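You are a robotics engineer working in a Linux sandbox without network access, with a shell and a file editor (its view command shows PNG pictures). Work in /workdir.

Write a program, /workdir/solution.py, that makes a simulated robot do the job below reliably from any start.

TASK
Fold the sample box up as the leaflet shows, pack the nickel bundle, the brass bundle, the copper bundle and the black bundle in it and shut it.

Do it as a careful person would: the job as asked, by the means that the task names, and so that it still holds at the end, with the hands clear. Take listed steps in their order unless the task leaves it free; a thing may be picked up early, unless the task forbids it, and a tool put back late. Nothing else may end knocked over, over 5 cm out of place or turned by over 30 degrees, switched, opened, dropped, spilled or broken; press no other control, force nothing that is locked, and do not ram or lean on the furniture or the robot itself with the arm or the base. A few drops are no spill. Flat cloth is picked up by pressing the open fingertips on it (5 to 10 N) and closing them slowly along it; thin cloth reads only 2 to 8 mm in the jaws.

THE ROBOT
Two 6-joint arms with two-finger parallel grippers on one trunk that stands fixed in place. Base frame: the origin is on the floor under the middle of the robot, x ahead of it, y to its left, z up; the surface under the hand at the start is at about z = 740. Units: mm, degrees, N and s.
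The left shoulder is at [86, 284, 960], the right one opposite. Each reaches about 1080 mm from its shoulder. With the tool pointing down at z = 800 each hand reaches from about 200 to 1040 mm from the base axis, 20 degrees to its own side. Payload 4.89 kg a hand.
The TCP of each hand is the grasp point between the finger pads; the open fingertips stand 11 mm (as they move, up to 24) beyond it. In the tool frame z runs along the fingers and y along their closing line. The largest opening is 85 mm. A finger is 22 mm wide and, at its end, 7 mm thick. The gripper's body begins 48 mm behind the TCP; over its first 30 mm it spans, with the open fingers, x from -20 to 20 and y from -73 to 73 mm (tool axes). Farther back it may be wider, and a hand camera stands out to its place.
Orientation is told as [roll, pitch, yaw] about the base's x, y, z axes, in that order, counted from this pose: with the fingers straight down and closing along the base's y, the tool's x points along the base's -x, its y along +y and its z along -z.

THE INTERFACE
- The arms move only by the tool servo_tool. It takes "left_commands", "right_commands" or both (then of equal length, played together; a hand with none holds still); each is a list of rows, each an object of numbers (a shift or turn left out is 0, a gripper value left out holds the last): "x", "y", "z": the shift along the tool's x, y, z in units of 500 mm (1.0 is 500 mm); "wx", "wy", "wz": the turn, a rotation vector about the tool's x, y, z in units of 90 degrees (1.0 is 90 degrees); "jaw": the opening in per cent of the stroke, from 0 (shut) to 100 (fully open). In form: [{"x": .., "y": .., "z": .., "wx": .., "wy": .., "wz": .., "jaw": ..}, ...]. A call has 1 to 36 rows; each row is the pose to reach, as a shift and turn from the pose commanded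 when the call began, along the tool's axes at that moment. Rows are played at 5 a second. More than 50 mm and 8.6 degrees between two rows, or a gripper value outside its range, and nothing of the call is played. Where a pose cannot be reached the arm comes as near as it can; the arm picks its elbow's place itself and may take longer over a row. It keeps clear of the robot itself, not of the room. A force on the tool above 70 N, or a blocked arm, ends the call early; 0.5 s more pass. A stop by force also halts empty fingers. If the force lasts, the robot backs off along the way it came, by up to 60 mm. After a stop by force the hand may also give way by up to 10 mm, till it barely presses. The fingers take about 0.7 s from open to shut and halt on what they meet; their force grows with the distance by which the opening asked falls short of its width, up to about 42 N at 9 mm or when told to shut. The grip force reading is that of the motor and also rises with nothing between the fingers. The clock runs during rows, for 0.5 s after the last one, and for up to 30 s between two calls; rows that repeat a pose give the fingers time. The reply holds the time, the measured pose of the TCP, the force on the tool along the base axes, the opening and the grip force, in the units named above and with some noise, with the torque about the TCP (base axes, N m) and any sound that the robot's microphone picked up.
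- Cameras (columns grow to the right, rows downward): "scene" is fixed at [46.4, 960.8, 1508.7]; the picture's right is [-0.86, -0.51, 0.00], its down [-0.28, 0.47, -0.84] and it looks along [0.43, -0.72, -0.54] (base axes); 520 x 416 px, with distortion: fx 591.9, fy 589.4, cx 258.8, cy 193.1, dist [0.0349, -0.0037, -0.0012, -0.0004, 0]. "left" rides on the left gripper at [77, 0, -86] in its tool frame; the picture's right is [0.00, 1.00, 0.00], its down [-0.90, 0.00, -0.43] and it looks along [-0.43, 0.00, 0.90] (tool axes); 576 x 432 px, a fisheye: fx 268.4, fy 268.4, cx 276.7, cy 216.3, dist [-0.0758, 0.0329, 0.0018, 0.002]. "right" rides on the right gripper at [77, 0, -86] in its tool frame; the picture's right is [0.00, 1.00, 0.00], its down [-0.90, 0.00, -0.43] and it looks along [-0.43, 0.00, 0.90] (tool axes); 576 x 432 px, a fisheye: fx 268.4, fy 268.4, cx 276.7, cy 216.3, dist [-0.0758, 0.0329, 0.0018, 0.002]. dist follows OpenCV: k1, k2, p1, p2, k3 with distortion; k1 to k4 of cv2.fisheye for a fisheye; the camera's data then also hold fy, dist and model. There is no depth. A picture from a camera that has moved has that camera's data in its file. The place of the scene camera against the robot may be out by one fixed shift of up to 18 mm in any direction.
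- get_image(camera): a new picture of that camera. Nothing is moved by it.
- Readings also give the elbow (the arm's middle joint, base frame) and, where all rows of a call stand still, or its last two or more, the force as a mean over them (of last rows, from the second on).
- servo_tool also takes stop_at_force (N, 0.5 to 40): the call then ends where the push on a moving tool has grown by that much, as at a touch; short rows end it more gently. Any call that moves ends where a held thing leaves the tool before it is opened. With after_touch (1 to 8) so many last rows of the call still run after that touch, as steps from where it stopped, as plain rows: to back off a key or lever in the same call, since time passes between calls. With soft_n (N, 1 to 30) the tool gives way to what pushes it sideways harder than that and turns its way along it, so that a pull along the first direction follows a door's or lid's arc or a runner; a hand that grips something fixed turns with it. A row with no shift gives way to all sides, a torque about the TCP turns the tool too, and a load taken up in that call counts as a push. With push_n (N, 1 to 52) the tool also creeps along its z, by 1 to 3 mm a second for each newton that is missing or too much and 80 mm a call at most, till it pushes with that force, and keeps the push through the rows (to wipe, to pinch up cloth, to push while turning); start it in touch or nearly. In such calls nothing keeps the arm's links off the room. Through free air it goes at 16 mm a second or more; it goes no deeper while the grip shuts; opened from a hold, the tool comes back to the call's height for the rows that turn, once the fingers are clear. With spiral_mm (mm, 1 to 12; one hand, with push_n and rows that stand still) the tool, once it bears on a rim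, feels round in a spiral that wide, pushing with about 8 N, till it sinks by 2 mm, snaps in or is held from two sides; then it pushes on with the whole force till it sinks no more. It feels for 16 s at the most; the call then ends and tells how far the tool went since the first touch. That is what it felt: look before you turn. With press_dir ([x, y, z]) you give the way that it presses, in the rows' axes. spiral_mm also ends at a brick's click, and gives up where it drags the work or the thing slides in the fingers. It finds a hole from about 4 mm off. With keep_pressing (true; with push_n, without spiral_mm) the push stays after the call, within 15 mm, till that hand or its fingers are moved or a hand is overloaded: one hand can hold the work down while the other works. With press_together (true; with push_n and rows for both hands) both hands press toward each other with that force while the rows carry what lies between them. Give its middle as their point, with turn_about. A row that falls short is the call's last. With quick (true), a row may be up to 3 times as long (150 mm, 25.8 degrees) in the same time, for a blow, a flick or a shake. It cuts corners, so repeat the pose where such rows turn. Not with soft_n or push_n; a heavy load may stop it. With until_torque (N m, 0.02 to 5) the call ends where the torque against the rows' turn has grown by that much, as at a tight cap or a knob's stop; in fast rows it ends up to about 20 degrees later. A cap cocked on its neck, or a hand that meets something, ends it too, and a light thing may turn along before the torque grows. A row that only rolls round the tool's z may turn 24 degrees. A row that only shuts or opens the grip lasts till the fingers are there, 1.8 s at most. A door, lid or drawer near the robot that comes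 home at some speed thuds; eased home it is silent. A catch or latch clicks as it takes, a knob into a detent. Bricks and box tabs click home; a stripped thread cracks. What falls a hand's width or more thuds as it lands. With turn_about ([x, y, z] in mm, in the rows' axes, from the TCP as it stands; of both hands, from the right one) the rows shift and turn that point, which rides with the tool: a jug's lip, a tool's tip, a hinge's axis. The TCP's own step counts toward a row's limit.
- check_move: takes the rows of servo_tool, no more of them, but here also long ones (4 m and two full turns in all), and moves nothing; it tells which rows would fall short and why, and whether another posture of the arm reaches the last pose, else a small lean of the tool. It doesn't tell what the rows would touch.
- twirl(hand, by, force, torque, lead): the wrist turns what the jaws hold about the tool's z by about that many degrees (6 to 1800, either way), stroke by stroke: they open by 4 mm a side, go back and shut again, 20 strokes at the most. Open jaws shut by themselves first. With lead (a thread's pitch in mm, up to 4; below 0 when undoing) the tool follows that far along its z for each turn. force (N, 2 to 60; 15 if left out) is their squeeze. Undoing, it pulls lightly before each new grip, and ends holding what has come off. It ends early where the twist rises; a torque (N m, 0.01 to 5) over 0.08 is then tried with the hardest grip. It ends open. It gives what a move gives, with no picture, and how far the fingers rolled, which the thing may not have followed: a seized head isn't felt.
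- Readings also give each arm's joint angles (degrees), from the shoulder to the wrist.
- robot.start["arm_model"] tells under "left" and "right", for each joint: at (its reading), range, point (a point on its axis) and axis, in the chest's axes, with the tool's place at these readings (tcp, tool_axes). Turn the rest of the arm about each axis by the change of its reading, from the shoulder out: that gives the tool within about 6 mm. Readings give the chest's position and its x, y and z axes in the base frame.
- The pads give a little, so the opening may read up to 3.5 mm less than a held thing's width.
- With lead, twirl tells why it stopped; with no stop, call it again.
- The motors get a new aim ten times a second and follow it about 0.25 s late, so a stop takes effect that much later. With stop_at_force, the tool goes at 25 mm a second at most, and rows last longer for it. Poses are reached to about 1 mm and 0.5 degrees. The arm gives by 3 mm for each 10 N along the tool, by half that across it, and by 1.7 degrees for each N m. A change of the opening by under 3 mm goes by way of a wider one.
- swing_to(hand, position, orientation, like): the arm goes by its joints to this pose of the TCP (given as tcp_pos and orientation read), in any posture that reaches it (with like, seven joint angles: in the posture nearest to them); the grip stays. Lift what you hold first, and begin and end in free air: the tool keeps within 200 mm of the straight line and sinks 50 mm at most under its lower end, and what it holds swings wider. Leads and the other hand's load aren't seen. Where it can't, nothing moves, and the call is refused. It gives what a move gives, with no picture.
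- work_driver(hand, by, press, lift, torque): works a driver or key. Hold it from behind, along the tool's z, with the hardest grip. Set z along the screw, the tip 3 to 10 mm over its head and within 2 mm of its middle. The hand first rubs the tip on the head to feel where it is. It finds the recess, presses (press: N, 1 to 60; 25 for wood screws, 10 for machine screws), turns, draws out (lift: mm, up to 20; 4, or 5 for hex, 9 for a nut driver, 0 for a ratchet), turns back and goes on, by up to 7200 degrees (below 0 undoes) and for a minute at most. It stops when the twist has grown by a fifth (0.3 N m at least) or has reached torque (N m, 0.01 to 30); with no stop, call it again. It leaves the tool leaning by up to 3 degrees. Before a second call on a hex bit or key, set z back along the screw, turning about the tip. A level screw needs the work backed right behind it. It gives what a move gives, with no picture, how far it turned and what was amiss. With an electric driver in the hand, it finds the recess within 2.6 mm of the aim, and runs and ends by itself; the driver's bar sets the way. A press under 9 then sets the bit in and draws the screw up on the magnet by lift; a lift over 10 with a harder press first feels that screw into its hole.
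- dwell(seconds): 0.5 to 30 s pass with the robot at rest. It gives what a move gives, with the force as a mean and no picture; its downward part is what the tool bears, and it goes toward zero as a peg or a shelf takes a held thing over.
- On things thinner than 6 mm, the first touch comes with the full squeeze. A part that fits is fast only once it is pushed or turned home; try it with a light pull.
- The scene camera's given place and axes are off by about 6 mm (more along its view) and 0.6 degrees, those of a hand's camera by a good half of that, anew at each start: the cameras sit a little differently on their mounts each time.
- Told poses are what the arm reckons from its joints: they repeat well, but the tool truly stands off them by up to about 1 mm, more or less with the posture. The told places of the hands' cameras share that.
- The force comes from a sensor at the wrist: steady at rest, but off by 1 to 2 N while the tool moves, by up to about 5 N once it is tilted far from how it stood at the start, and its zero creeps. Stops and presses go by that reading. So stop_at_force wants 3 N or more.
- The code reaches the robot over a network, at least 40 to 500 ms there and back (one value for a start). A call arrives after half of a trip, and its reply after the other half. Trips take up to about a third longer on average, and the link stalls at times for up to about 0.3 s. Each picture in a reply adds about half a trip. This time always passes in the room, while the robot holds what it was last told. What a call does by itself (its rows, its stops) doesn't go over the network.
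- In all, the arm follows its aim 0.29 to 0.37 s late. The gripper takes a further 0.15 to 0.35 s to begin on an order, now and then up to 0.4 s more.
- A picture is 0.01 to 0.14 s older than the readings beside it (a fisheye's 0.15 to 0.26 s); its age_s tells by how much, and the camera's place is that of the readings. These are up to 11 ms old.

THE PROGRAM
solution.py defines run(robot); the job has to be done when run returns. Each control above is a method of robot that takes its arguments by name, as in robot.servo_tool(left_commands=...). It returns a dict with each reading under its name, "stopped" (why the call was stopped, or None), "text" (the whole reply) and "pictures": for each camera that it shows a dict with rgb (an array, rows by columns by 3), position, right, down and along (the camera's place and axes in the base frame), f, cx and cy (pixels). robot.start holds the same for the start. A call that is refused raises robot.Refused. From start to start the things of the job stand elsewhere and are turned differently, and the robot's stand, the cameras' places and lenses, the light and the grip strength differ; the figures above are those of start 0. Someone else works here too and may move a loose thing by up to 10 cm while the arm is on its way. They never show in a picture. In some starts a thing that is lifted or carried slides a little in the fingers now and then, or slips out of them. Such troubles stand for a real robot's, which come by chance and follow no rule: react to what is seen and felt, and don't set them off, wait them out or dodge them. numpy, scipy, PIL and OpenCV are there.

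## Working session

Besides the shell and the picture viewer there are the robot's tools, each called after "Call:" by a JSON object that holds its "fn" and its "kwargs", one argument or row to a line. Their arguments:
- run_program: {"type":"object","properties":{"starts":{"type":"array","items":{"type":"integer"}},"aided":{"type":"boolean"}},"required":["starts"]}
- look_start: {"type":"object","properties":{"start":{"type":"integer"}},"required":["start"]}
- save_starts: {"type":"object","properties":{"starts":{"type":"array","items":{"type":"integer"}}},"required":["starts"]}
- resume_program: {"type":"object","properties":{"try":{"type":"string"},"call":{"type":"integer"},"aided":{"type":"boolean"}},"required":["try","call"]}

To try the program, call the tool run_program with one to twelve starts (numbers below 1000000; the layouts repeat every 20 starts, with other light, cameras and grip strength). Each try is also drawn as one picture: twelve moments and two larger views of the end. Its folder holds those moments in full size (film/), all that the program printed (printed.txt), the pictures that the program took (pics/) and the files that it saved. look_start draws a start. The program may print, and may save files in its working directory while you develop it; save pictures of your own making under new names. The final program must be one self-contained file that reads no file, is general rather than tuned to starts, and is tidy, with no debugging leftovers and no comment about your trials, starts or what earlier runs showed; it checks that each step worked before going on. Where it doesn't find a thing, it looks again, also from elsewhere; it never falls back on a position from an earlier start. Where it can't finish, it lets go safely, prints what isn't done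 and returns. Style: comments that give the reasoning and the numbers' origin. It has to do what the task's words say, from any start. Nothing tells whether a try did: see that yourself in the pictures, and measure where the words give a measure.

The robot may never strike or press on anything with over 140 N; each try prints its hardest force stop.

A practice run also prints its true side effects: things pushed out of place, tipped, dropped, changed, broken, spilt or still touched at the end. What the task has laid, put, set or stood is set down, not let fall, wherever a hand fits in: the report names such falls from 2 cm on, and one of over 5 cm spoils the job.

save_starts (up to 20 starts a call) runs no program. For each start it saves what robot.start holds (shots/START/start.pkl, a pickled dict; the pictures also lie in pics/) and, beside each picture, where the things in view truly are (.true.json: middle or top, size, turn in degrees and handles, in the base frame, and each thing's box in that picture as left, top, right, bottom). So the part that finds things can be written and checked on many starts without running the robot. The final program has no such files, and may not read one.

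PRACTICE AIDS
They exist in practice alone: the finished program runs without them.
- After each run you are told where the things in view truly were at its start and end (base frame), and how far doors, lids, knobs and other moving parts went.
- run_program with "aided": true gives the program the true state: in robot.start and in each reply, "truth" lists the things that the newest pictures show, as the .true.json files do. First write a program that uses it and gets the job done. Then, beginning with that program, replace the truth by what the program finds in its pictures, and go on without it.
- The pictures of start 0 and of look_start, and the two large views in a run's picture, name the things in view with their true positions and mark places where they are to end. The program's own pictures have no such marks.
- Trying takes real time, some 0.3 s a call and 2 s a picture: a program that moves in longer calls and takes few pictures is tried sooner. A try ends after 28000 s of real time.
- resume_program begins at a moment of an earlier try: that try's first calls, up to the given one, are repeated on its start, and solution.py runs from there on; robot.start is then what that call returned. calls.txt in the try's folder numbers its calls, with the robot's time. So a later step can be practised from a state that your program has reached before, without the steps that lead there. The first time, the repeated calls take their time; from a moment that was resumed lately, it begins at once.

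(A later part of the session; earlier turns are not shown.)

Call:
{"fn": "run_program", "kwargs": {
  "starts": [11],
  "aided": true
}}

```text
start 11: the program ran to its end; ended at 12 s after 14 calls; force stops 0; side effects: none; picture: runs/002_start11/film.png
truly, at the start (base frame, mm): sample box middle [336.0, 80.0, 741.0], turned -175.0 degrees; nickel bundle middle [538.0, 266.0, 749.0], turned 164.0 degrees; sample box inside top [336.0, 78.0, 743.0], turned -175.0 degrees; brass bundle middle [577.0, 124.0, 749.0], turned 112.0 degrees; copper bundle middle [522.0, -17.0, 749.0], turned -43.0 degrees; black bundle middle [545.0, -126.0, 749.0], turned -115.0 degrees; sample box left front ear middle [426.0, 181.0, 741.0], turned to -0.0 degrees (shut 90.0, open 0.0); sample box left lid wing middle [439.0, -91.0, 741.0], turned to 0.0 degrees (shut 90.0, open 0.0); box leaflet middle [770.0, 1.0, 873.0], turned -79.0 degrees; sample box left back ear middle [441.0, -2.0, 741.0], turned to 0.0 degrees (shut 90.0, open 0.0); sample box inner wall middle [324.0, 220.0, 741.0], turned to 0.0 degrees (shut 90.0, open 0.0); sample box wall top middle [326.0, 195.0, 741.0], turned to -0.0 degrees (shut 90.0, open 0.0); sample box front wall middle [328.0, 170.0, 741.0], turned to -0.0 degrees (shut 90.0, open 0.0); sample box left side middle [434.0, 88.0, 741.0], turned to 0.0 degrees (shut 90.0, open 0.0); sample box lid middle [351.0, -96.0, 741.0], turned to -0.0 degrees (shut 90.0, open 0.0); sample box lid flap middle [358.0, -176.0, 741.0], turned to 0.0 degrees (shut 90.0, open 0.0)
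truly, at the end (base frame, mm): sample box middle [336.0, 80.0, 741.0], turned -175.0 degrees; nickel bundle middle [538.0, 266.0, 749.0], turned 164.0 degrees; sample box inside top [336.0, 78.0, 743.0], turned -175.0 degrees; brass bundle middle [577.0, 124.0, 749.0], turned 112.0 degrees; copper bundle middle [522.0, -17.0, 749.0], turned -43.0 degrees; black bundle middle [545.0, -126.0, 749.0], turned -115.0 degrees; box leaflet middle [773.0, 3.0, 873.0], turned -80.0 degrees; sample box left lid wing middle [439.0, -91.0, 741.0], turned to 0.0 degrees (shut 90.0, open 0.0); sample box left back ear middle [441.0, -2.0, 741.0], turned to 0.0 degrees (shut 90.0, open 0.0); sample box left side middle [434.0, 88.0, 741.0], turned to 0.0 degrees (shut 90.0, open 0.0); green tray middle [660.0, -410.0, 755.0], turned -90.0 degrees; sample box left front ear middle [426.0, 181.0, 741.0], turned to -0.0 degrees (shut 90.0, open 0.0)
truly, parts that move: sample box left front ear turns from 90 (shut) to 0 (open) degrees: -0 at the start, -0 to -0 on the way, -0 at the end; sample box left lid wing turns from 90 (shut) to 0 (open) degrees: 0 at the start, 0 to 0 on the way, 0 at the end; sample box left back ear turns from 90 (shut) to 0 (open) degrees: 0 at the start, 0 to 0 on the way, 0 at the end; sample box inner wall turns from 90 (shut) to 0 (open) degrees: 0 at the start, 0 to 0 on the way, 0 at the end; sample box wall top turns from 90 (shut) to 0 (open) degrees: -0 at the start, -0 to -0 on the way, -0 at the end; sample box front wall turns from 90 (shut) to 0 (open) degrees: -0 at the start, -0 to -0 on the way, -0 at the end; sample box left side turns from 90 (shut) to 0 (open) degrees: 0 at the start, 0 to 0 on the way, 0 at the end; sample box lid turns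 from 90 (shut) to 0 (open) degrees: -0 at the start, -0 to -0 on the way, -0 at the end
es: [-6.8, 5.1, 0.0, 90.9, 96.0, 90.0, -6.8]
left_elbow: [99.1, 417.9, 1383.1]
right_tcp_pos: [749.5, -60.6, 972.1]
right_orientation: [0.1, -25.0, 0.0]
right_contact_force: [0.0, -1.2, -0.6]
right_moment: [0.12, -0.04, 0.03]
right_opening: 85.2
right_grasp_force: 0.1
right_joint angles: [20.2, 32.5, 0.0, 82.7, 138.9, 98.4, 18.4]
right_elbow: [272.0, -334.0, 1317.8]
right joints allow a turn about the tool's z of: [150.0, -190.0]
chest position: [0.1, -0.1, 960.0]
chest axes: [[1.0, 0.0, -0.0001], [0.0, 1.0, 0.0], [0.0001, 0.0, 1.0]] dict_keys([])
[{'name': 'sample box', 'centre': [336.0, 80.0, 741.0], 'size': [153.0, 138.0, 3.0], 'yaw': -175.0, 'tilt': 0, 'foot_top_z': [740.0, 743.0]}, {'name': 'nickel bundle', 'centre': [538.0, 266.0, 749.0], 'size': [17.0, 86.0, 18.0], 'yaw': 164.0, 'tilt': 0, 'foot_top_z': [740.0, 758.0]}, {'name': 'sample box inside', 'top': [336.0, 78.0, 743.0], 'size': [126.0, 101.0], 'yaw': -175.0}, {'name': 'brass bundle', 'centre': [577.0, 124.0, 749.0], 'size': [17.0, 86.0, 18.0], 'yaw': 112.0, 'tilt': 0, 'foot_top_z': [740.0, 758.0]}, {'name': 'copper bundle', 'centre': [522.0, -17.0, 749.0], 'size': [17.0, 86.0, 18.0], 'yaw': -43.0, 'tilt': 0, 'foot_top_z': [740.0, 758.0]}, {'name': 'black bundle', 'centre': [545.0, -126.0, 749.0], 'size': [17.0, 86.0, 18.0], 'yaw': -115.0, 'tilt': 0, 'foot_top_z': [740.0, 758.0]}, {'name': 'box leaflet', 'centre': [773.0, 3.0, 873.0], 'size': [420.0, 193.0, 265.0], 'yaw': -80.0, 'tilt': 0, 'foot_top_z': [740.0, 1005.0]}, {'name': 'sample box left lid wing', 'centre': [439.0, -91.0, 741.0], 'handles': [[451.0, -100.0, 741.0]], 'moves': 'turns', 'axis': [0.09, -1.0, 0.0], 'pivot': [423.0, -90.0, 741.0], 'now': 0.0, 'shut_open':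 [90.0, 0.0]}, {'name': 'sample box left back ear', 'centre': [441.0, -2.0, 741.0], 'handles': [[434.0, -20.0, 741.0]], 'moves': 'turns', 'axis': [-1.0, -0.09, 0.0], 'pivot': [440.0, 23.0, 741.0], 'now': 0.0, 'shut_open': [90.0, 0.0]}, {'name': 'sample box left side', 'centre': [434.0, 88.0, 741.0], 'moves': 'turns', 'axis': [0.09, -1.0, 0.0], 'pivot': [412.0, 86.0, 741.0], 'now': 0.0, 'shut_open': [90.0, 0.0]}, {'name': 'green tray', 'centre': [660.0, -410.0, 755.0], 'size': [240.0, 240.0, 30.0], 'yaw': -90.0, 'tilt': 0, 'foot_top_z': [740.0, 770.0]}, {'name': 'sample box left front ear', 'centre': [426.0, 181.0, 741.0], 'handles': [[415.0, 201.0, 741.0]], 'moves': 'turns', 'axis': [1.0, 0.09, 0.0], 'pivot': [429.0, 154.0, 741.0], 'now': -0.0, 'shut_open': [90.0, 0.0]}]
```

```bash
cd /workdir; ls -R runs; cat runs/002_start11/calls.txt; head -c 3000 runs/002_start11/printed.txt
```

```text
runs:
002_start11

runs/002_start11:
calls.txt
film
film.png
pics
printed.txt
solution.py

runs/002_start11/film:
00_0s.png
01_0s.png
02_7s.png
03_7s.png
04_7s.png
05_7s.png
06_11s.png
07_11s.png
08_11s.png
09_11s.png
10_12s.png
11_12s.png

runs/002_start11/pics:
000_left.json
000_left.png
000_right.json
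000_right.png
000_scene.json
000_scene.png
004_right.json
004_right.png
007_right.json
007_right.png
009_right.json
009_right.png
011_right.json
011_right.png
013_right.json
013_right.png
014_scene.json
014_scene.png
1 1.3 s swing_to
2 2.5 s swing_to
3 4.7 s swing_to
4 4.8 s get_image
5 6.9 s swing_to
6 6.9 s get_image
7 8.2 s swing_to
8 8.3 s get_image
9 9.5 s swing_to
10 9.6 s get_image
11 10.8 s swing_to
12 10.8 s get_image
13 10.9 s get_image
14 11.8 s servo_tool
['Refused', 'start']
time_s: 1.3
left_tcp_pos: [530.7, 330.1, 1017.2]
left_orientation: [0.0, 0.0, 0.0]
left_contact_force: [0.6, 0.3, -0.1]
left_moment: [-0.05, 0.08, 0.0]
left_opening: 85.2
left_grasp_force: 0.0
left_joint angles: [-5.4, -1.5, 0.0, 110.2, 108.7, 90.0, -5.5]
left_elbow: [50.2, 411.9, 1385.2]
right_tcp_pos: [600.1, -250.4, 1100.1]
right_orientation: [0.1, 0.0, -0.2]
right_contact_force: [-0.3, 0.2, -0.2]
right_moment: [-0.04, -0.03, 0.0]
right_opening: 85.2
right_grasp_force: 0.0
right_joint angles: [3.7, 8.1, 0.0, 87.6, 95.7, 89.9, 3.9]
right_elbow: [118.9, -408.9, 1381.0]
chest position: [-0.0, -0.1, 960.0]
chest axes: [[1.0, -0.0001, 0.0], [0.0001, 1.0, 0.0], [0.0, 0.0, 1.0]]
dict_keys(['stopped', 'text', 'taken', 'truth', 'pictures'])
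taken
dict_keys(['stopped', 'text', 'time_s', 'left_tcp_pos', 'left_orientation', 'left_contact_force', 'left_moment', 'left_opening', 'left_grasp_force', 'left_joint angles', 'left_elbow', 'right_tcp_pos', 'right_orientation', 'right_contact_force', 'right_moment', 'right_opening', 'right_grasp_force', 'right_joint angles', 'right_elbow', "right joints allow a turn about the tool's z of", 'chest position', 'chest axes', 'truth', 'pictures']) time_s: 11.8
left_tcp_pos: [599.8, 349.6, 1099.9]
left_orientation: [0.0, 0.0, 0.0]
left_contact_force: [0.8, 0.8, -0.3]
left_moment: [-0.11, 0.09, -0.01]
left_opening: 85.2
left_grasp_force: 0.2
left_joint angles: [-6.8, 5.1, 0.0, 90.9, 96.0, 90.0, -6.8]
left_elbow: [99.1, 417.9, 1383.1]
right_tcp_pos: [749.5, -60.6, 972.1]
right_orientation: [0.1, -25.0, 0.0]
right_contact_force: [0.0, -1.2, -0.6]
right_moment: [0.12, -0.04, 0.03]
right_opening: 85.2
right_grasp_force: 0.1
right_joint angles: [20.2, 32.5, 0.0, 82.7, 138.9, 98.4, 18.4]
right_elbow: [272.0, -334.0, 1317.8]
right joints allow a turn about the tool's z of: [150.0, -190.0]
chest position: [0.1, -0.1, 960.0]
chest axes: [[1.0, 0.0, -0.0001], [0.0, 1.0, 0.0], [0.0001, 0.0, 1.0]] dict_keys([])
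[{'name': 'sample box', 'centre': [336.0, 80.0, 741.0], 'size': [153.0, 138.0, 3.0], 'yaw': -175.0, 'tilt': 0, 'foot_top_z': [740.0, 743.0]}, {'name': 'nickel bundle', 'centre': [538.0, 266.0, 749.0], 'size': [17.0, 86.0, 18.0], 'yaw': 164.0, 'tilt': 0, 'foot_top_z': [740.0, 758.0]}, {'name': 'sample box inside', 'top': [336.0, 78.0, 743.0], 'size': [126.0, 101.0], 'yaw': -175.0}, {'name': 'brass bundle', 'centre': [577.0, 124.0, 749.0], 'size': [17.0, 86.0, 18.0], 'yaw': 112.0, 'tilt': 0, 'foot_top_z': [740.0, 758.0]}, {'name': 'copper bundle', 'centre': [522.0, -17.0, 749.0], 'size': [17.0, 86.0, 18.0], 'yaw': -43.0, 'tilt': 0, 'foot_top_z': [740.0, 758.0]}, {'name': 'black bundle', 'centre': [545.0, -126.0, 749.0], 'size': [17.0, 86.0, 18.0], 'yaw': -115.0, 'tilt': 0, 'foot_top_z': [740.0, 758.0]}, {'name': 'box leaflet', 'centre': [773.0, 3.0, 873.0], 'size': [420.0, 193.0, 265.0], 'yaw': -80.0, 'tilt': 0, 'foot_top_z': [740.0, 1005.0]}, {'name': 'sample box left lid wing', 'centre': [439.0, -91.0, 741.
```

View /workdir/runs/002_start11/film.png

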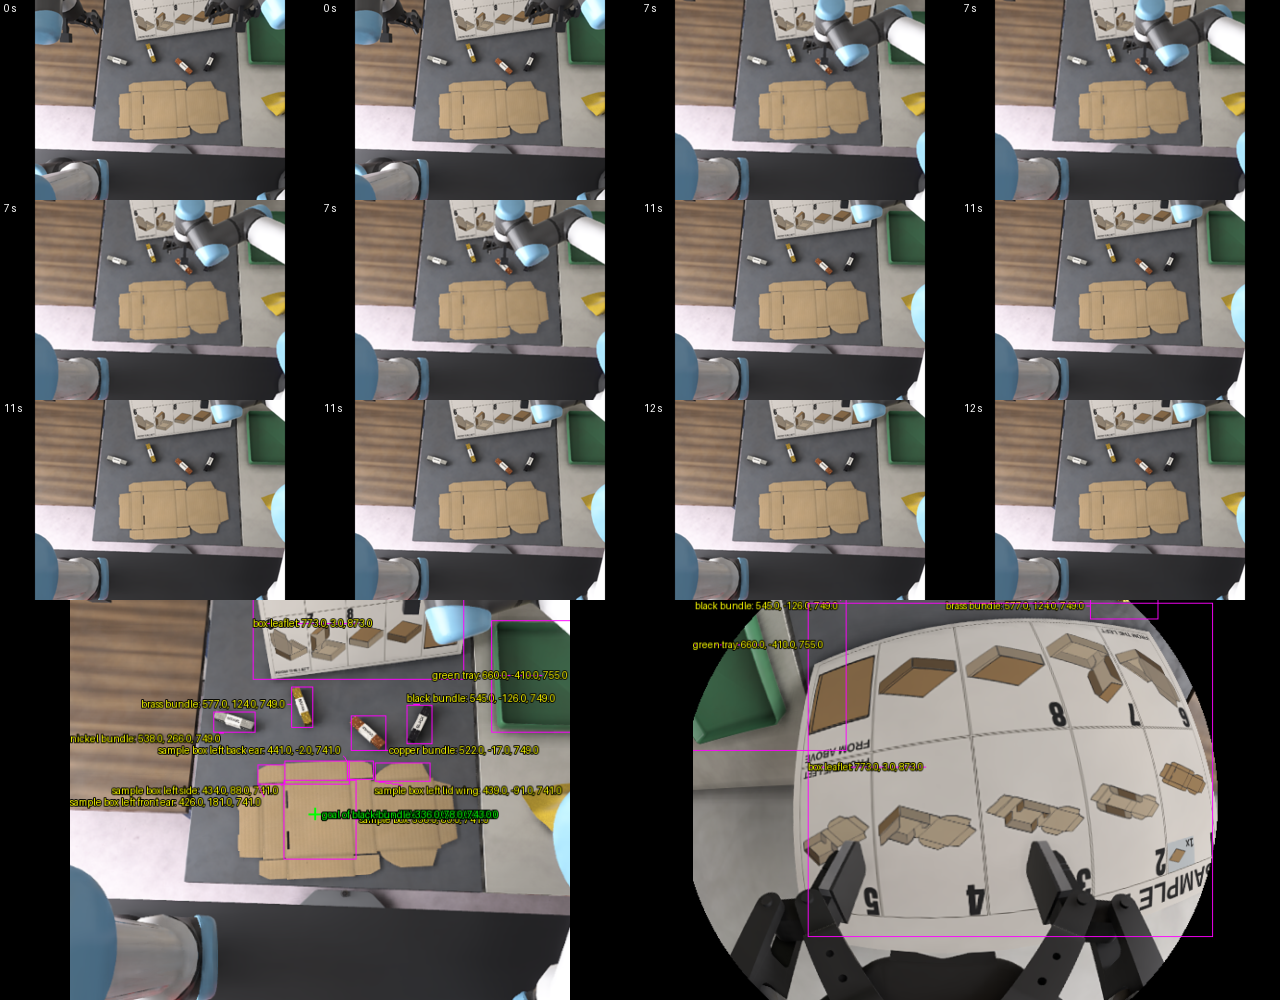

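```bash
cd /workdir; cat > cam.py <<'E'
import numpy as np, cv2, json
from PIL import Image
def load(p):
    c=json.load(open(p+'.json')); c['rgb']=np.array(Image.open(p+'.png').convert('RGB')); return c
def project(c,P):
    P=np.asarray(P,float); d=P-np.asarray(c['position'])
    x=d@np.asarray(c['right']);y=d@np.asarray(c['down']);z=d@np.asarray(c['along'])
    k=c['dist']
    if c['model']=='fisheye':
        r=np.hypot(x,y); t=np.arctan2(r,z); t2=t*t
        td=t*(1+t2*(k[0]+t2*(k[1]+t2*(k[2]+t2*k[3])))); s=td/np.maximum(r,1e-9)
        u,v=x*s,y*s
    else:
        a,b=x/z,y/z; r2=a*a+b*b; g=1+r2*(k[0]+r2*(k[1]+r2*k[4]))
        u=a*g+2*k[2]*a*b+k[3]*(r2+2*a*a); v=b*g+k[2]*(r2+2*b*b)+2*k[3]*a*b
    return np.stack([c['cx']+c['f']*u,c['cy']+c['fy']*v],-1)
def plane(c,o,ex,ey,xr,yr,s):
    xs=np.arange(xr[0],xr[1],1/s); ys=np.arange(yr[1],yr[0],-1/s)
    X,Y=np.meshgrid(xs,ys)
    P=np.asarray(o,float)+X[...,None]*np.asarray(ex,float)+Y[...,None]*np.asarray(ey,float)
    uv=project(c,P).astype(np.float32)
    return cv2.remap(c['rgb'],uv[...,0],uv[...,1],cv2.INTER_CUBIC)
E
python3 -c "
from cam import *
a=np.radians(-79); ex=np.array([np.cos(a),np.sin(a),0]); n=np.array([-np.sin(a),np.cos(a),0])
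ey=n*193+np.array([0,0,265]); ey/=np.linalg.norm(ey)
ims=[]
for p in ['009','011','013']:
    c=load(f'runs/002_start11/pics/{p}_right')
    im=plane(c,[770,1,873],ex,ey,(-220,220),(-170,170),4)
    Image.fromarray(im).save(f'pics/leaf{p}.png')
"
```

```text
(no output)
```

View /workdir/pics/leaf011.png

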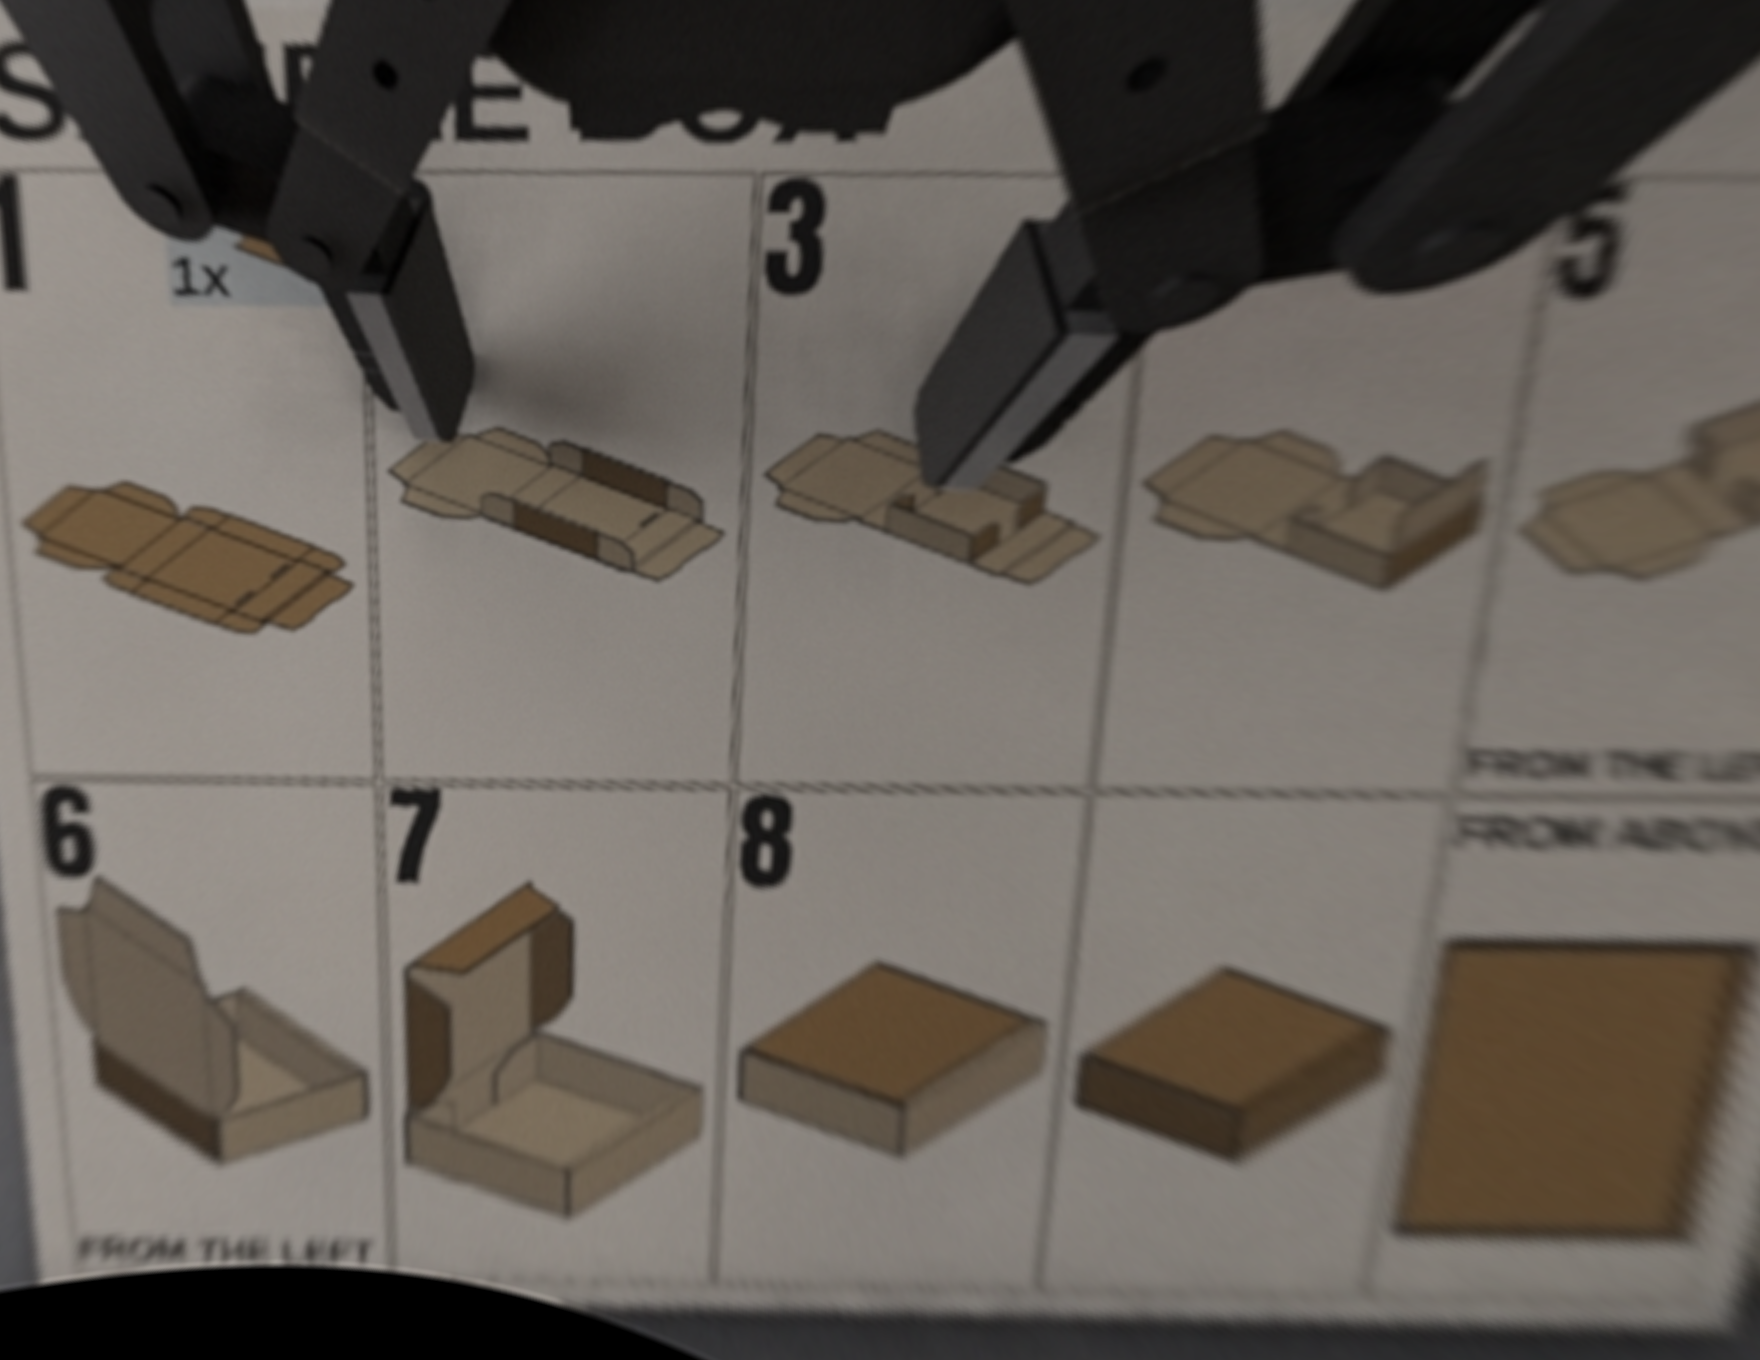

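View /workdir/pics/leaf013.png

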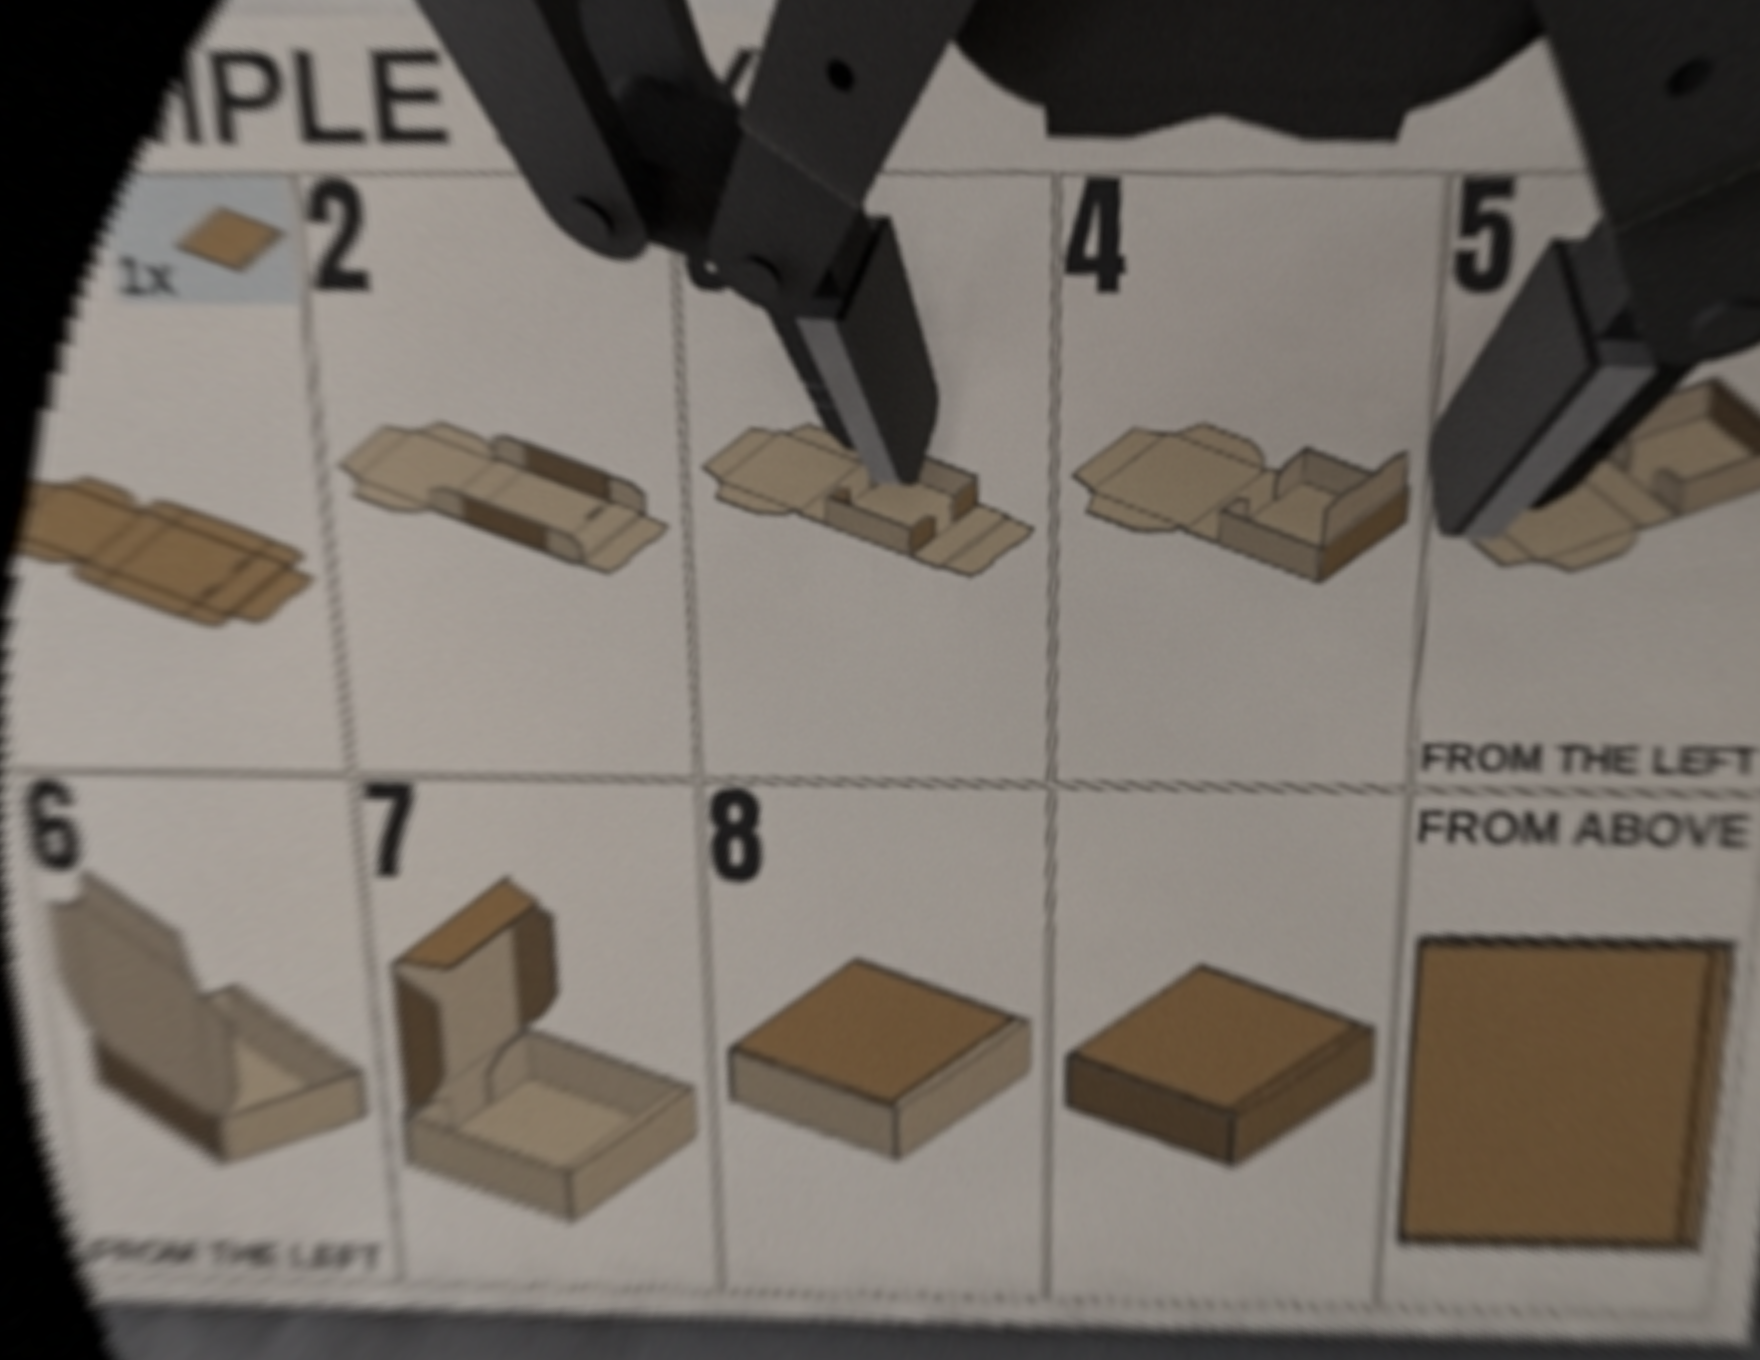

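```bash
cd /workdir; cat > geo.py <<'E'
import json,pickle,numpy as np
from collections import defaultdict
A=defaultdict(list)
for i in range(20):
    T={}
    for c in ['scene','right','left']:
        for x in json.load(open(f'shots/{i}/pics/000_{c}.true.json'))['things']: T[x['name']]=x
    b=T['sample box']; a=np.radians(b['yaw']); R=np.array([[np.cos(a),-np.sin(a),0],[np.sin(a),np.cos(a),0],[0,0,1]])
    o=np.array(b['centre']); o[2]=740
    for n,x in T.items():
        if 'pivot' in x:
            A[n].append(np.r_[(x['centre']-o)@R,(x['pivot']-o)@R,np.array(x['axis'])@R,((x['handles'][0]-o)@R if 'handles' in x else [0,0,0])])
np.set_printoptions(precision=1,suppress=True,linewidth=200)
for n,v in A.items():
    v=np.array(v); print(f'{n:30s}',len(v),v.mean(0),v.std(0).max().round(1))
E
python3 geo.py
cat > solution.py <<'E'
import numpy as np
def run(robot):
    r=robot.swing_to(hand='left',position=[500,400,1100],orientation=[0,0,0])
    for p in ([400,120,900],[400,0,900],[400,-100,900],[400,190,860],[400,20,1000]):
        r=robot.swing_to(hand='right',position=p,orientation=[0,25,0])
        robot.dwell(seconds=0.5)
        r=robot.get_image(camera='right')
    r=robot.swing_to(hand='right',position=[400,80,850],orientation=[0,0,0])
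    r=robot.swing_to(hand='left',position=[450,330,850],orientation=[0,0,0])
    for j in (100,50,0):
        robot.servo_tool(right_commands=[dict(jaw=j)]*3,left_commands=[dict(jaw=j)]*3)
        r=robot.get_image(camera='right')
        r=robot.get_image(camera='scene')
        r=robot.get_image(camera='left')
E
```

```text
sample box right front ear     9 [  97.6  -92.9    1.    98.7  -65.8    1.    -1.    -0.     0.    93.5 -113.8    1. ] 0.6
sample box lid flap            13 [  0.5 257.2   1.    0.4 240.1   1.    1.   -0.    0.    0.4 267.1   1. ] 1.2
sample box right side          3 [98.2 -0.5  1.  76.8 -0.3  1.   0.  -1.   0.   0.   0.   0. ] 0.7
sample box inner wall          18 [  -0.3 -140.2    1.    -0.4 -119.     1.    -1.     0.     0.    -0.2 -153.2    1. ] 0.7
sample box wall top            18 [  -0.3 -115.7    1.    -0.3 -112.     1.    -1.     0.     0.     0.     0.     0. ] 0.5
sample box front wall          17 [ -0.2 -90.8   1.   -0.2 -69.    1.   -1.    0.    0.    0.    0.    0. ] 0.5
sample box left lid wing       18 [-87.9 179.2   1.  -71.9 176.6   1.    0.    1.    0.  -98.8 188.8   1. ] 0.9
sample box lid                 12 [  0.1 176.3   1.    0.  112.3   1.    1.   -0.    0.    0.    0.    0. ] 0.9
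sample box right back ear      3 [ 97.6  90.2   1.   98.3  66.1   1.    1.    0.    0.   93.6 108.4   1. ] 0.6
sample box right lid wing      4 [ 87.4 179.1   1.   71.6 176.4   1.    0.   -1.    0.   98.3 189.    1. ] 1.1
sample box back wall           5 [ 0.4 90.6  1.   0.1 69.1  1.   1.  -0.   0.   0.   0.   0. ] 0.6
sample box left back ear       17 [-97.8  90.3   1.  -98.7  65.9   1.    1.   -0.    0.  -89.  108.3   1. ] 0.7
sample box left front ear      17 [ -98.3  -92.6    1.   -99.   -65.5    1.    -1.     0.     0.   -89.4 -113.5    1. ] 0.6
sample box left side           14 [-98.3   0.2   1.  -76.5   0.1   1.    0.    1.    0.    0.    0.    0. ] 0.5
```

Call:
{"fn": "run_program", "kwargs": {
  "starts": [11],
  "aided": true
}}

```text
start 11: the program ran to its end; ended at 23 s after 30 calls; force stops 0; side effects: none; picture: runs/003_start11/film.png
truly, at the start (base frame, mm): sample box middle [336.0, 80.0, 741.0], turned -175.0 degrees; nickel bundle middle [538.0, 266.0, 749.0], turned 164.0 degrees; sample box inside top [336.0, 78.0, 743.0], turned -175.0 degrees; brass bundle middle [577.0, 124.0, 749.0], turned 112.0 degrees; copper bundle middle [522.0, -17.0, 749.0], turned -43.0 degrees; black bundle middle [545.0, -126.0, 749.0], turned -115.0 degrees; sample box left front ear middle [426.0, 181.0, 741.0], turned to -0.0 degrees (shut 90.0, open 0.0); sample box left lid wing middle [439.0, -91.0, 741.0], turned to 0.0 degrees (shut 90.0, open 0.0); box leaflet middle [770.0, 1.0, 873.0], turned -79.0 degrees; sample box left back ear middle [441.0, -2.0, 741.0], turned to 0.0 degrees (shut 90.0, open 0.0); sample box inner wall middle [324.0, 220.0, 741.0], turned to 0.0 degrees (shut 90.0, open 0.0); sample box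 wall top middle [326.0, 195.0, 741.0], turned to -0.0 degrees (shut 90.0, open 0.0); sample box front wall middle [328.0, 170.0, 741.0], turned to -0.0 degrees (shut 90.0, open 0.0); sample box left side middle [434.0, 88.0, 741.0], turned to 0.0 degrees (shut 90.0, open 0.0); sample box lid middle [351.0, -96.0, 741.0], turned to -0.0 degrees (shut 90.0, open 0.0); sample box lid flap middle [358.0, -176.0, 741.0], turned to 0.0 degrees (shut 90.0, open 0.0)
truly, at the end (base frame, mm): sample box middle [336.0, 80.0, 741.0], turned -175.0 degrees; nickel bundle middle [538.0, 266.0, 749.0], turned 164.0 degrees; sample box inside top [336.0, 78.0, 743.0], turned -175.0 degrees; brass bundle middle [577.0, 124.0, 749.0], turned 112.0 degrees; copper bundle middle [522.0, -17.0, 749.0], turned -43.0 degrees; black bundle middle [545.0, -126.0, 749.0], turned -115.0 degrees; sample box left side middle [434.0, 88.0, 741.0], turned to 0.0 degrees (shut 90.0, open 0.0); sample box left back ear middle [441.0, -2.0, 741.0], turned to 0.0 degrees (shut 90.0, open 0.0); sample box left front ear middle [426.0, 181.0, 741.0], turned to -0.0 degrees (shut 90.0, open 0.0); sample box back wall middle [344.0, -11.0, 741.0], turned to -0.0 degrees (shut 90.0, open 0.0); sample box front wall middle [328.0, 170.0, 741.0], turned to -0.0 degrees (shut 90.0, open 0.0); sample box wall top middle [326.0, 195.0, 741.0], turned to -0.0 degrees (shut 90.0, open 0.0); sample box inner wall middle [324.0, 220.0, 741.0], turned to 0.0 degrees (shut 90.0, open 0.0); sample box right side middle [238.0, 72.0, 741.0], turned to 0.0 degrees (shut 90.0, open 0.0); sample box left lid wing middle [439.0, -91.0, 741.0], turned to 0.0 degrees (shut 90.0, open 0.0); sample box right back ear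 middle [246.0, -18.0, 741.0], turned to 0.0 degrees (shut 90.0, open 0.0)
truly, parts that move: sample box left front ear turns from 90 (shut) to 0 (open) degrees: -0 at the start, -0 to -0 on the way, -0 at the end; sample box left lid wing turns from 90 (shut) to 0 (open) degrees: 0 at the start, 0 to 0 on the way, 0 at the end; sample box left back ear turns from 90 (shut) to 0 (open) degrees: 0 at the start, 0 to 0 on the way, 0 at the end; sample box inner wall turns from 90 (shut) to 0 (open) degrees: 0 at the start, 0 to 0 on the way, 0 at the end; sample box wall top turns from 90 (shut) to 0 (open) degrees: -0 at the start, -0 to -0 on the way, -0 at the end; sample box front wall turns from 90 (shut) to 0 (open) degrees: -0 at the start, -0 to -0 on the way, -0 at the end; sample box left side turns from 90 (shut) to 0 (open) degrees: 0 at the start, 0 to 0 on the way, 0 at the end; sample box lid turns from 90 (shut) to 0 (open) degrees: -0 at the start, -0 to -0 on the way, -0 at the end
```

```bash
cd /workdir; ls runs/003_start11/pics; python3 -c "
from cam import *
import glob
a=np.radians(-175); ex=np.array([np.cos(a),np.sin(a),0]); ey=np.array([-np.sin(a),np.cos(a),0])
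ims=[]
for p in sorted(glob.glob('runs/003_start11/pics/*_right.png'))[1:6]:
    c=load(p[:-4])
    im=plane(c,[336,80,743],ey,-ex,(-190,300),(-140,140),3).copy()
    for x in range(-180,300,20):
        cv2.line(im,((x+190)*3,0),((x+190)*3,10),(255,255,0)); cv2.putText(im,str(x),((x+190)*3-10,22),0,0.4,(255,255,0))
    for y in range(-120,140,20):
        cv2.line(im,(0,(y+140)*3),(10,(y+140)*3),(255,255,0)); cv2.putText(im,str(y),(12,(y+140)*3+4),0,0.4,(255,255,0))
    ims.append(im)
Image.fromarray(np.vstack([ims[0],ims[2]])).save('pics/blank.png')
"
```

```text
000_left.json
000_left.png
000_right.json
000_right.png
000_scene.json
000_scene.png
004_right.json
004_right.png
008_right.json
008_right.png
011_right.json
011_right.png
015_right.json
015_right.png
018_right.json
018_right.png
023_right.json
023_right.png
024_scene.json
024_scene.png
025_left.json
025_left.png
027_right.json
027_right.png
028_scene.json
028_scene.png
029_left.json
029_left.png
031_right.json
031_right.png
032_scene.json
032_scene.png
033_left.json
033_left.png
```

View /workdir/pics/blank.png

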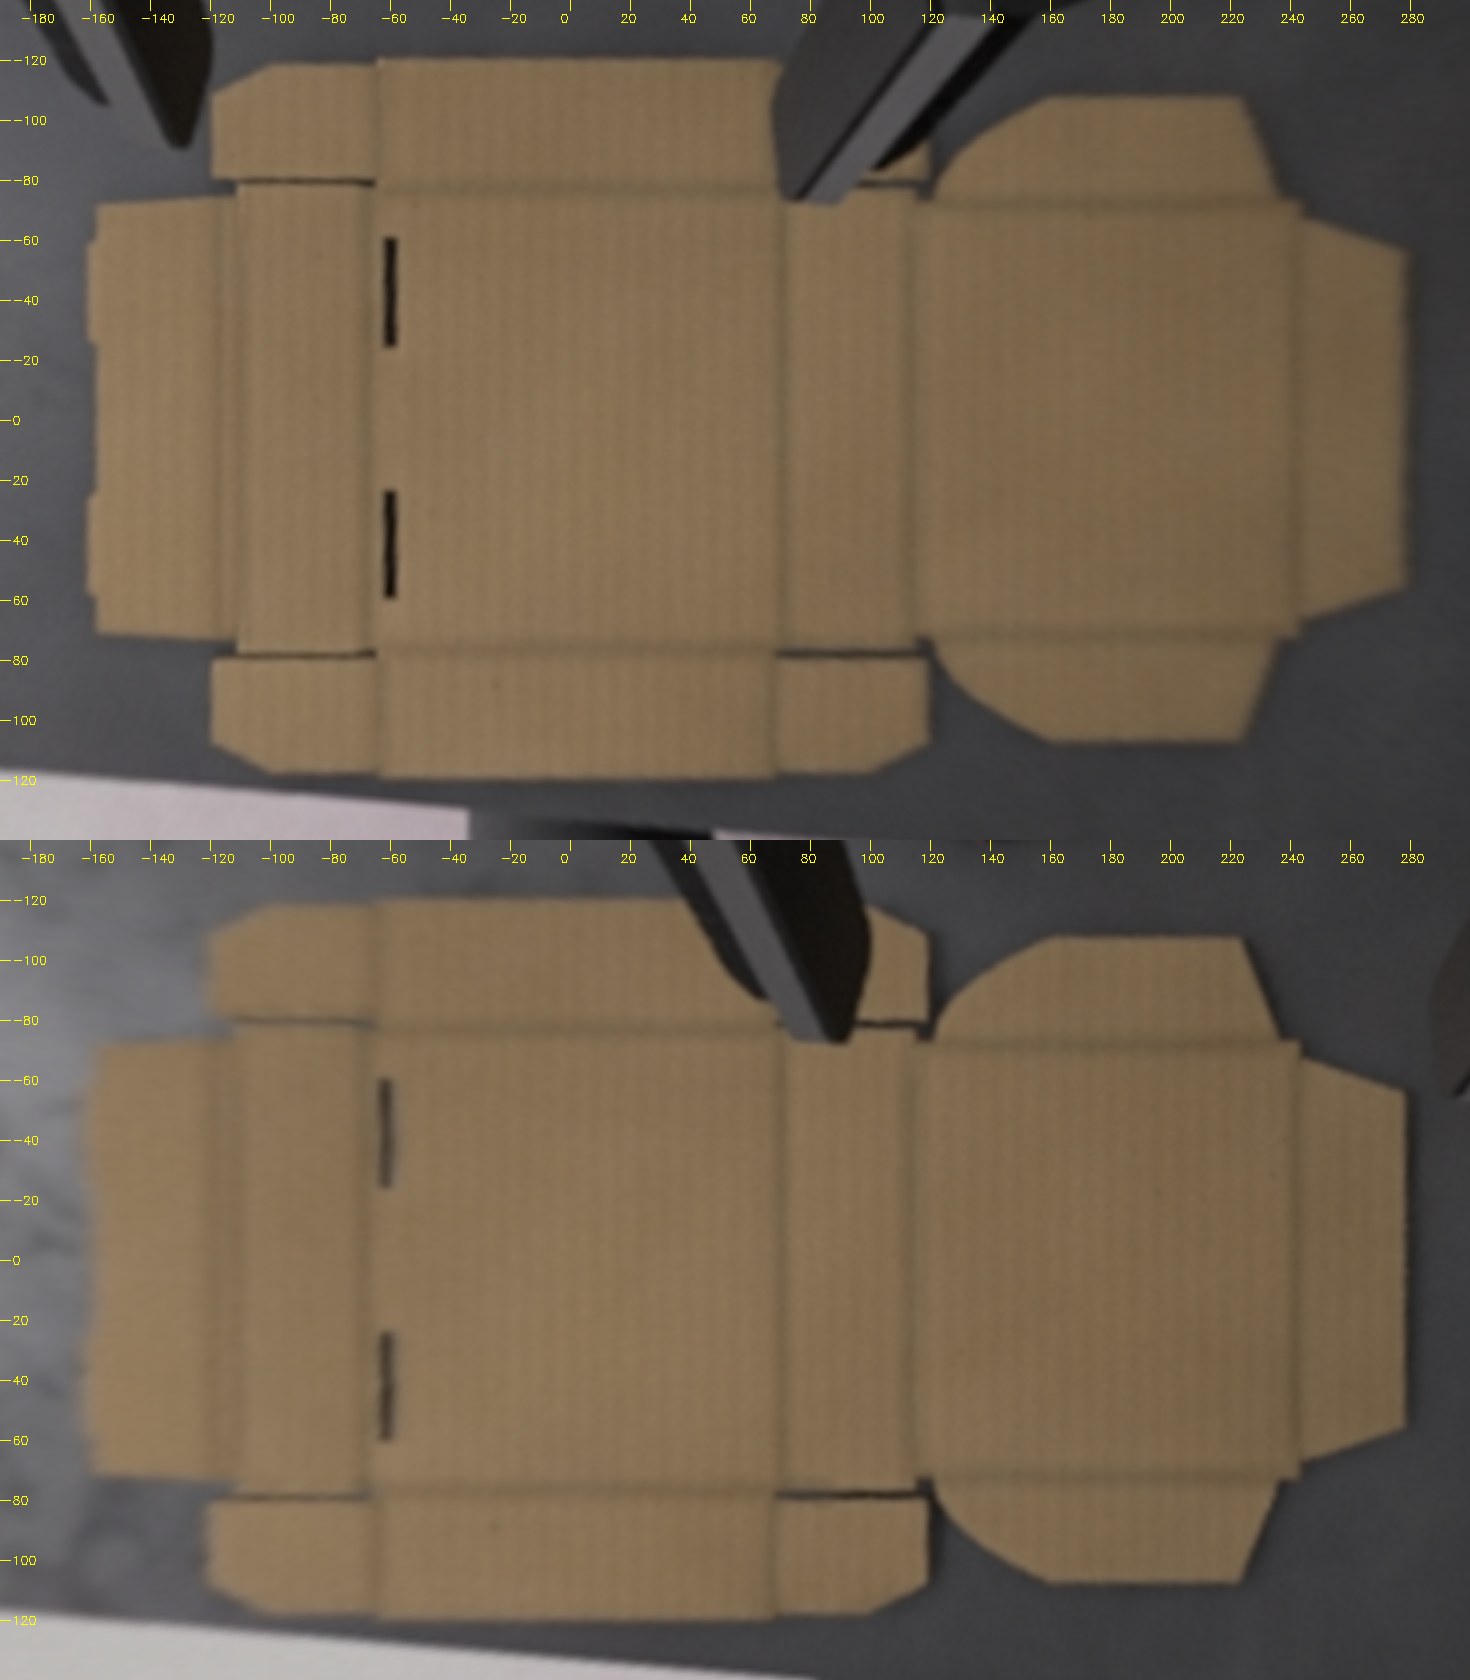

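```bash
cd /workdir; python3 -c "
from PIL import Image
W=Image.new('RGB',(576*3,432*2))
for i,p in enumerate(['023_right','027_right','031_right','025_left','033_left','032_scene']):
    W.paste(Image.open(f'runs/003_start11/pics/{p}.png'),((i%3)*576,(i//3)*432))
W.save('pics/t.png')"
```

```text
(no output)
```

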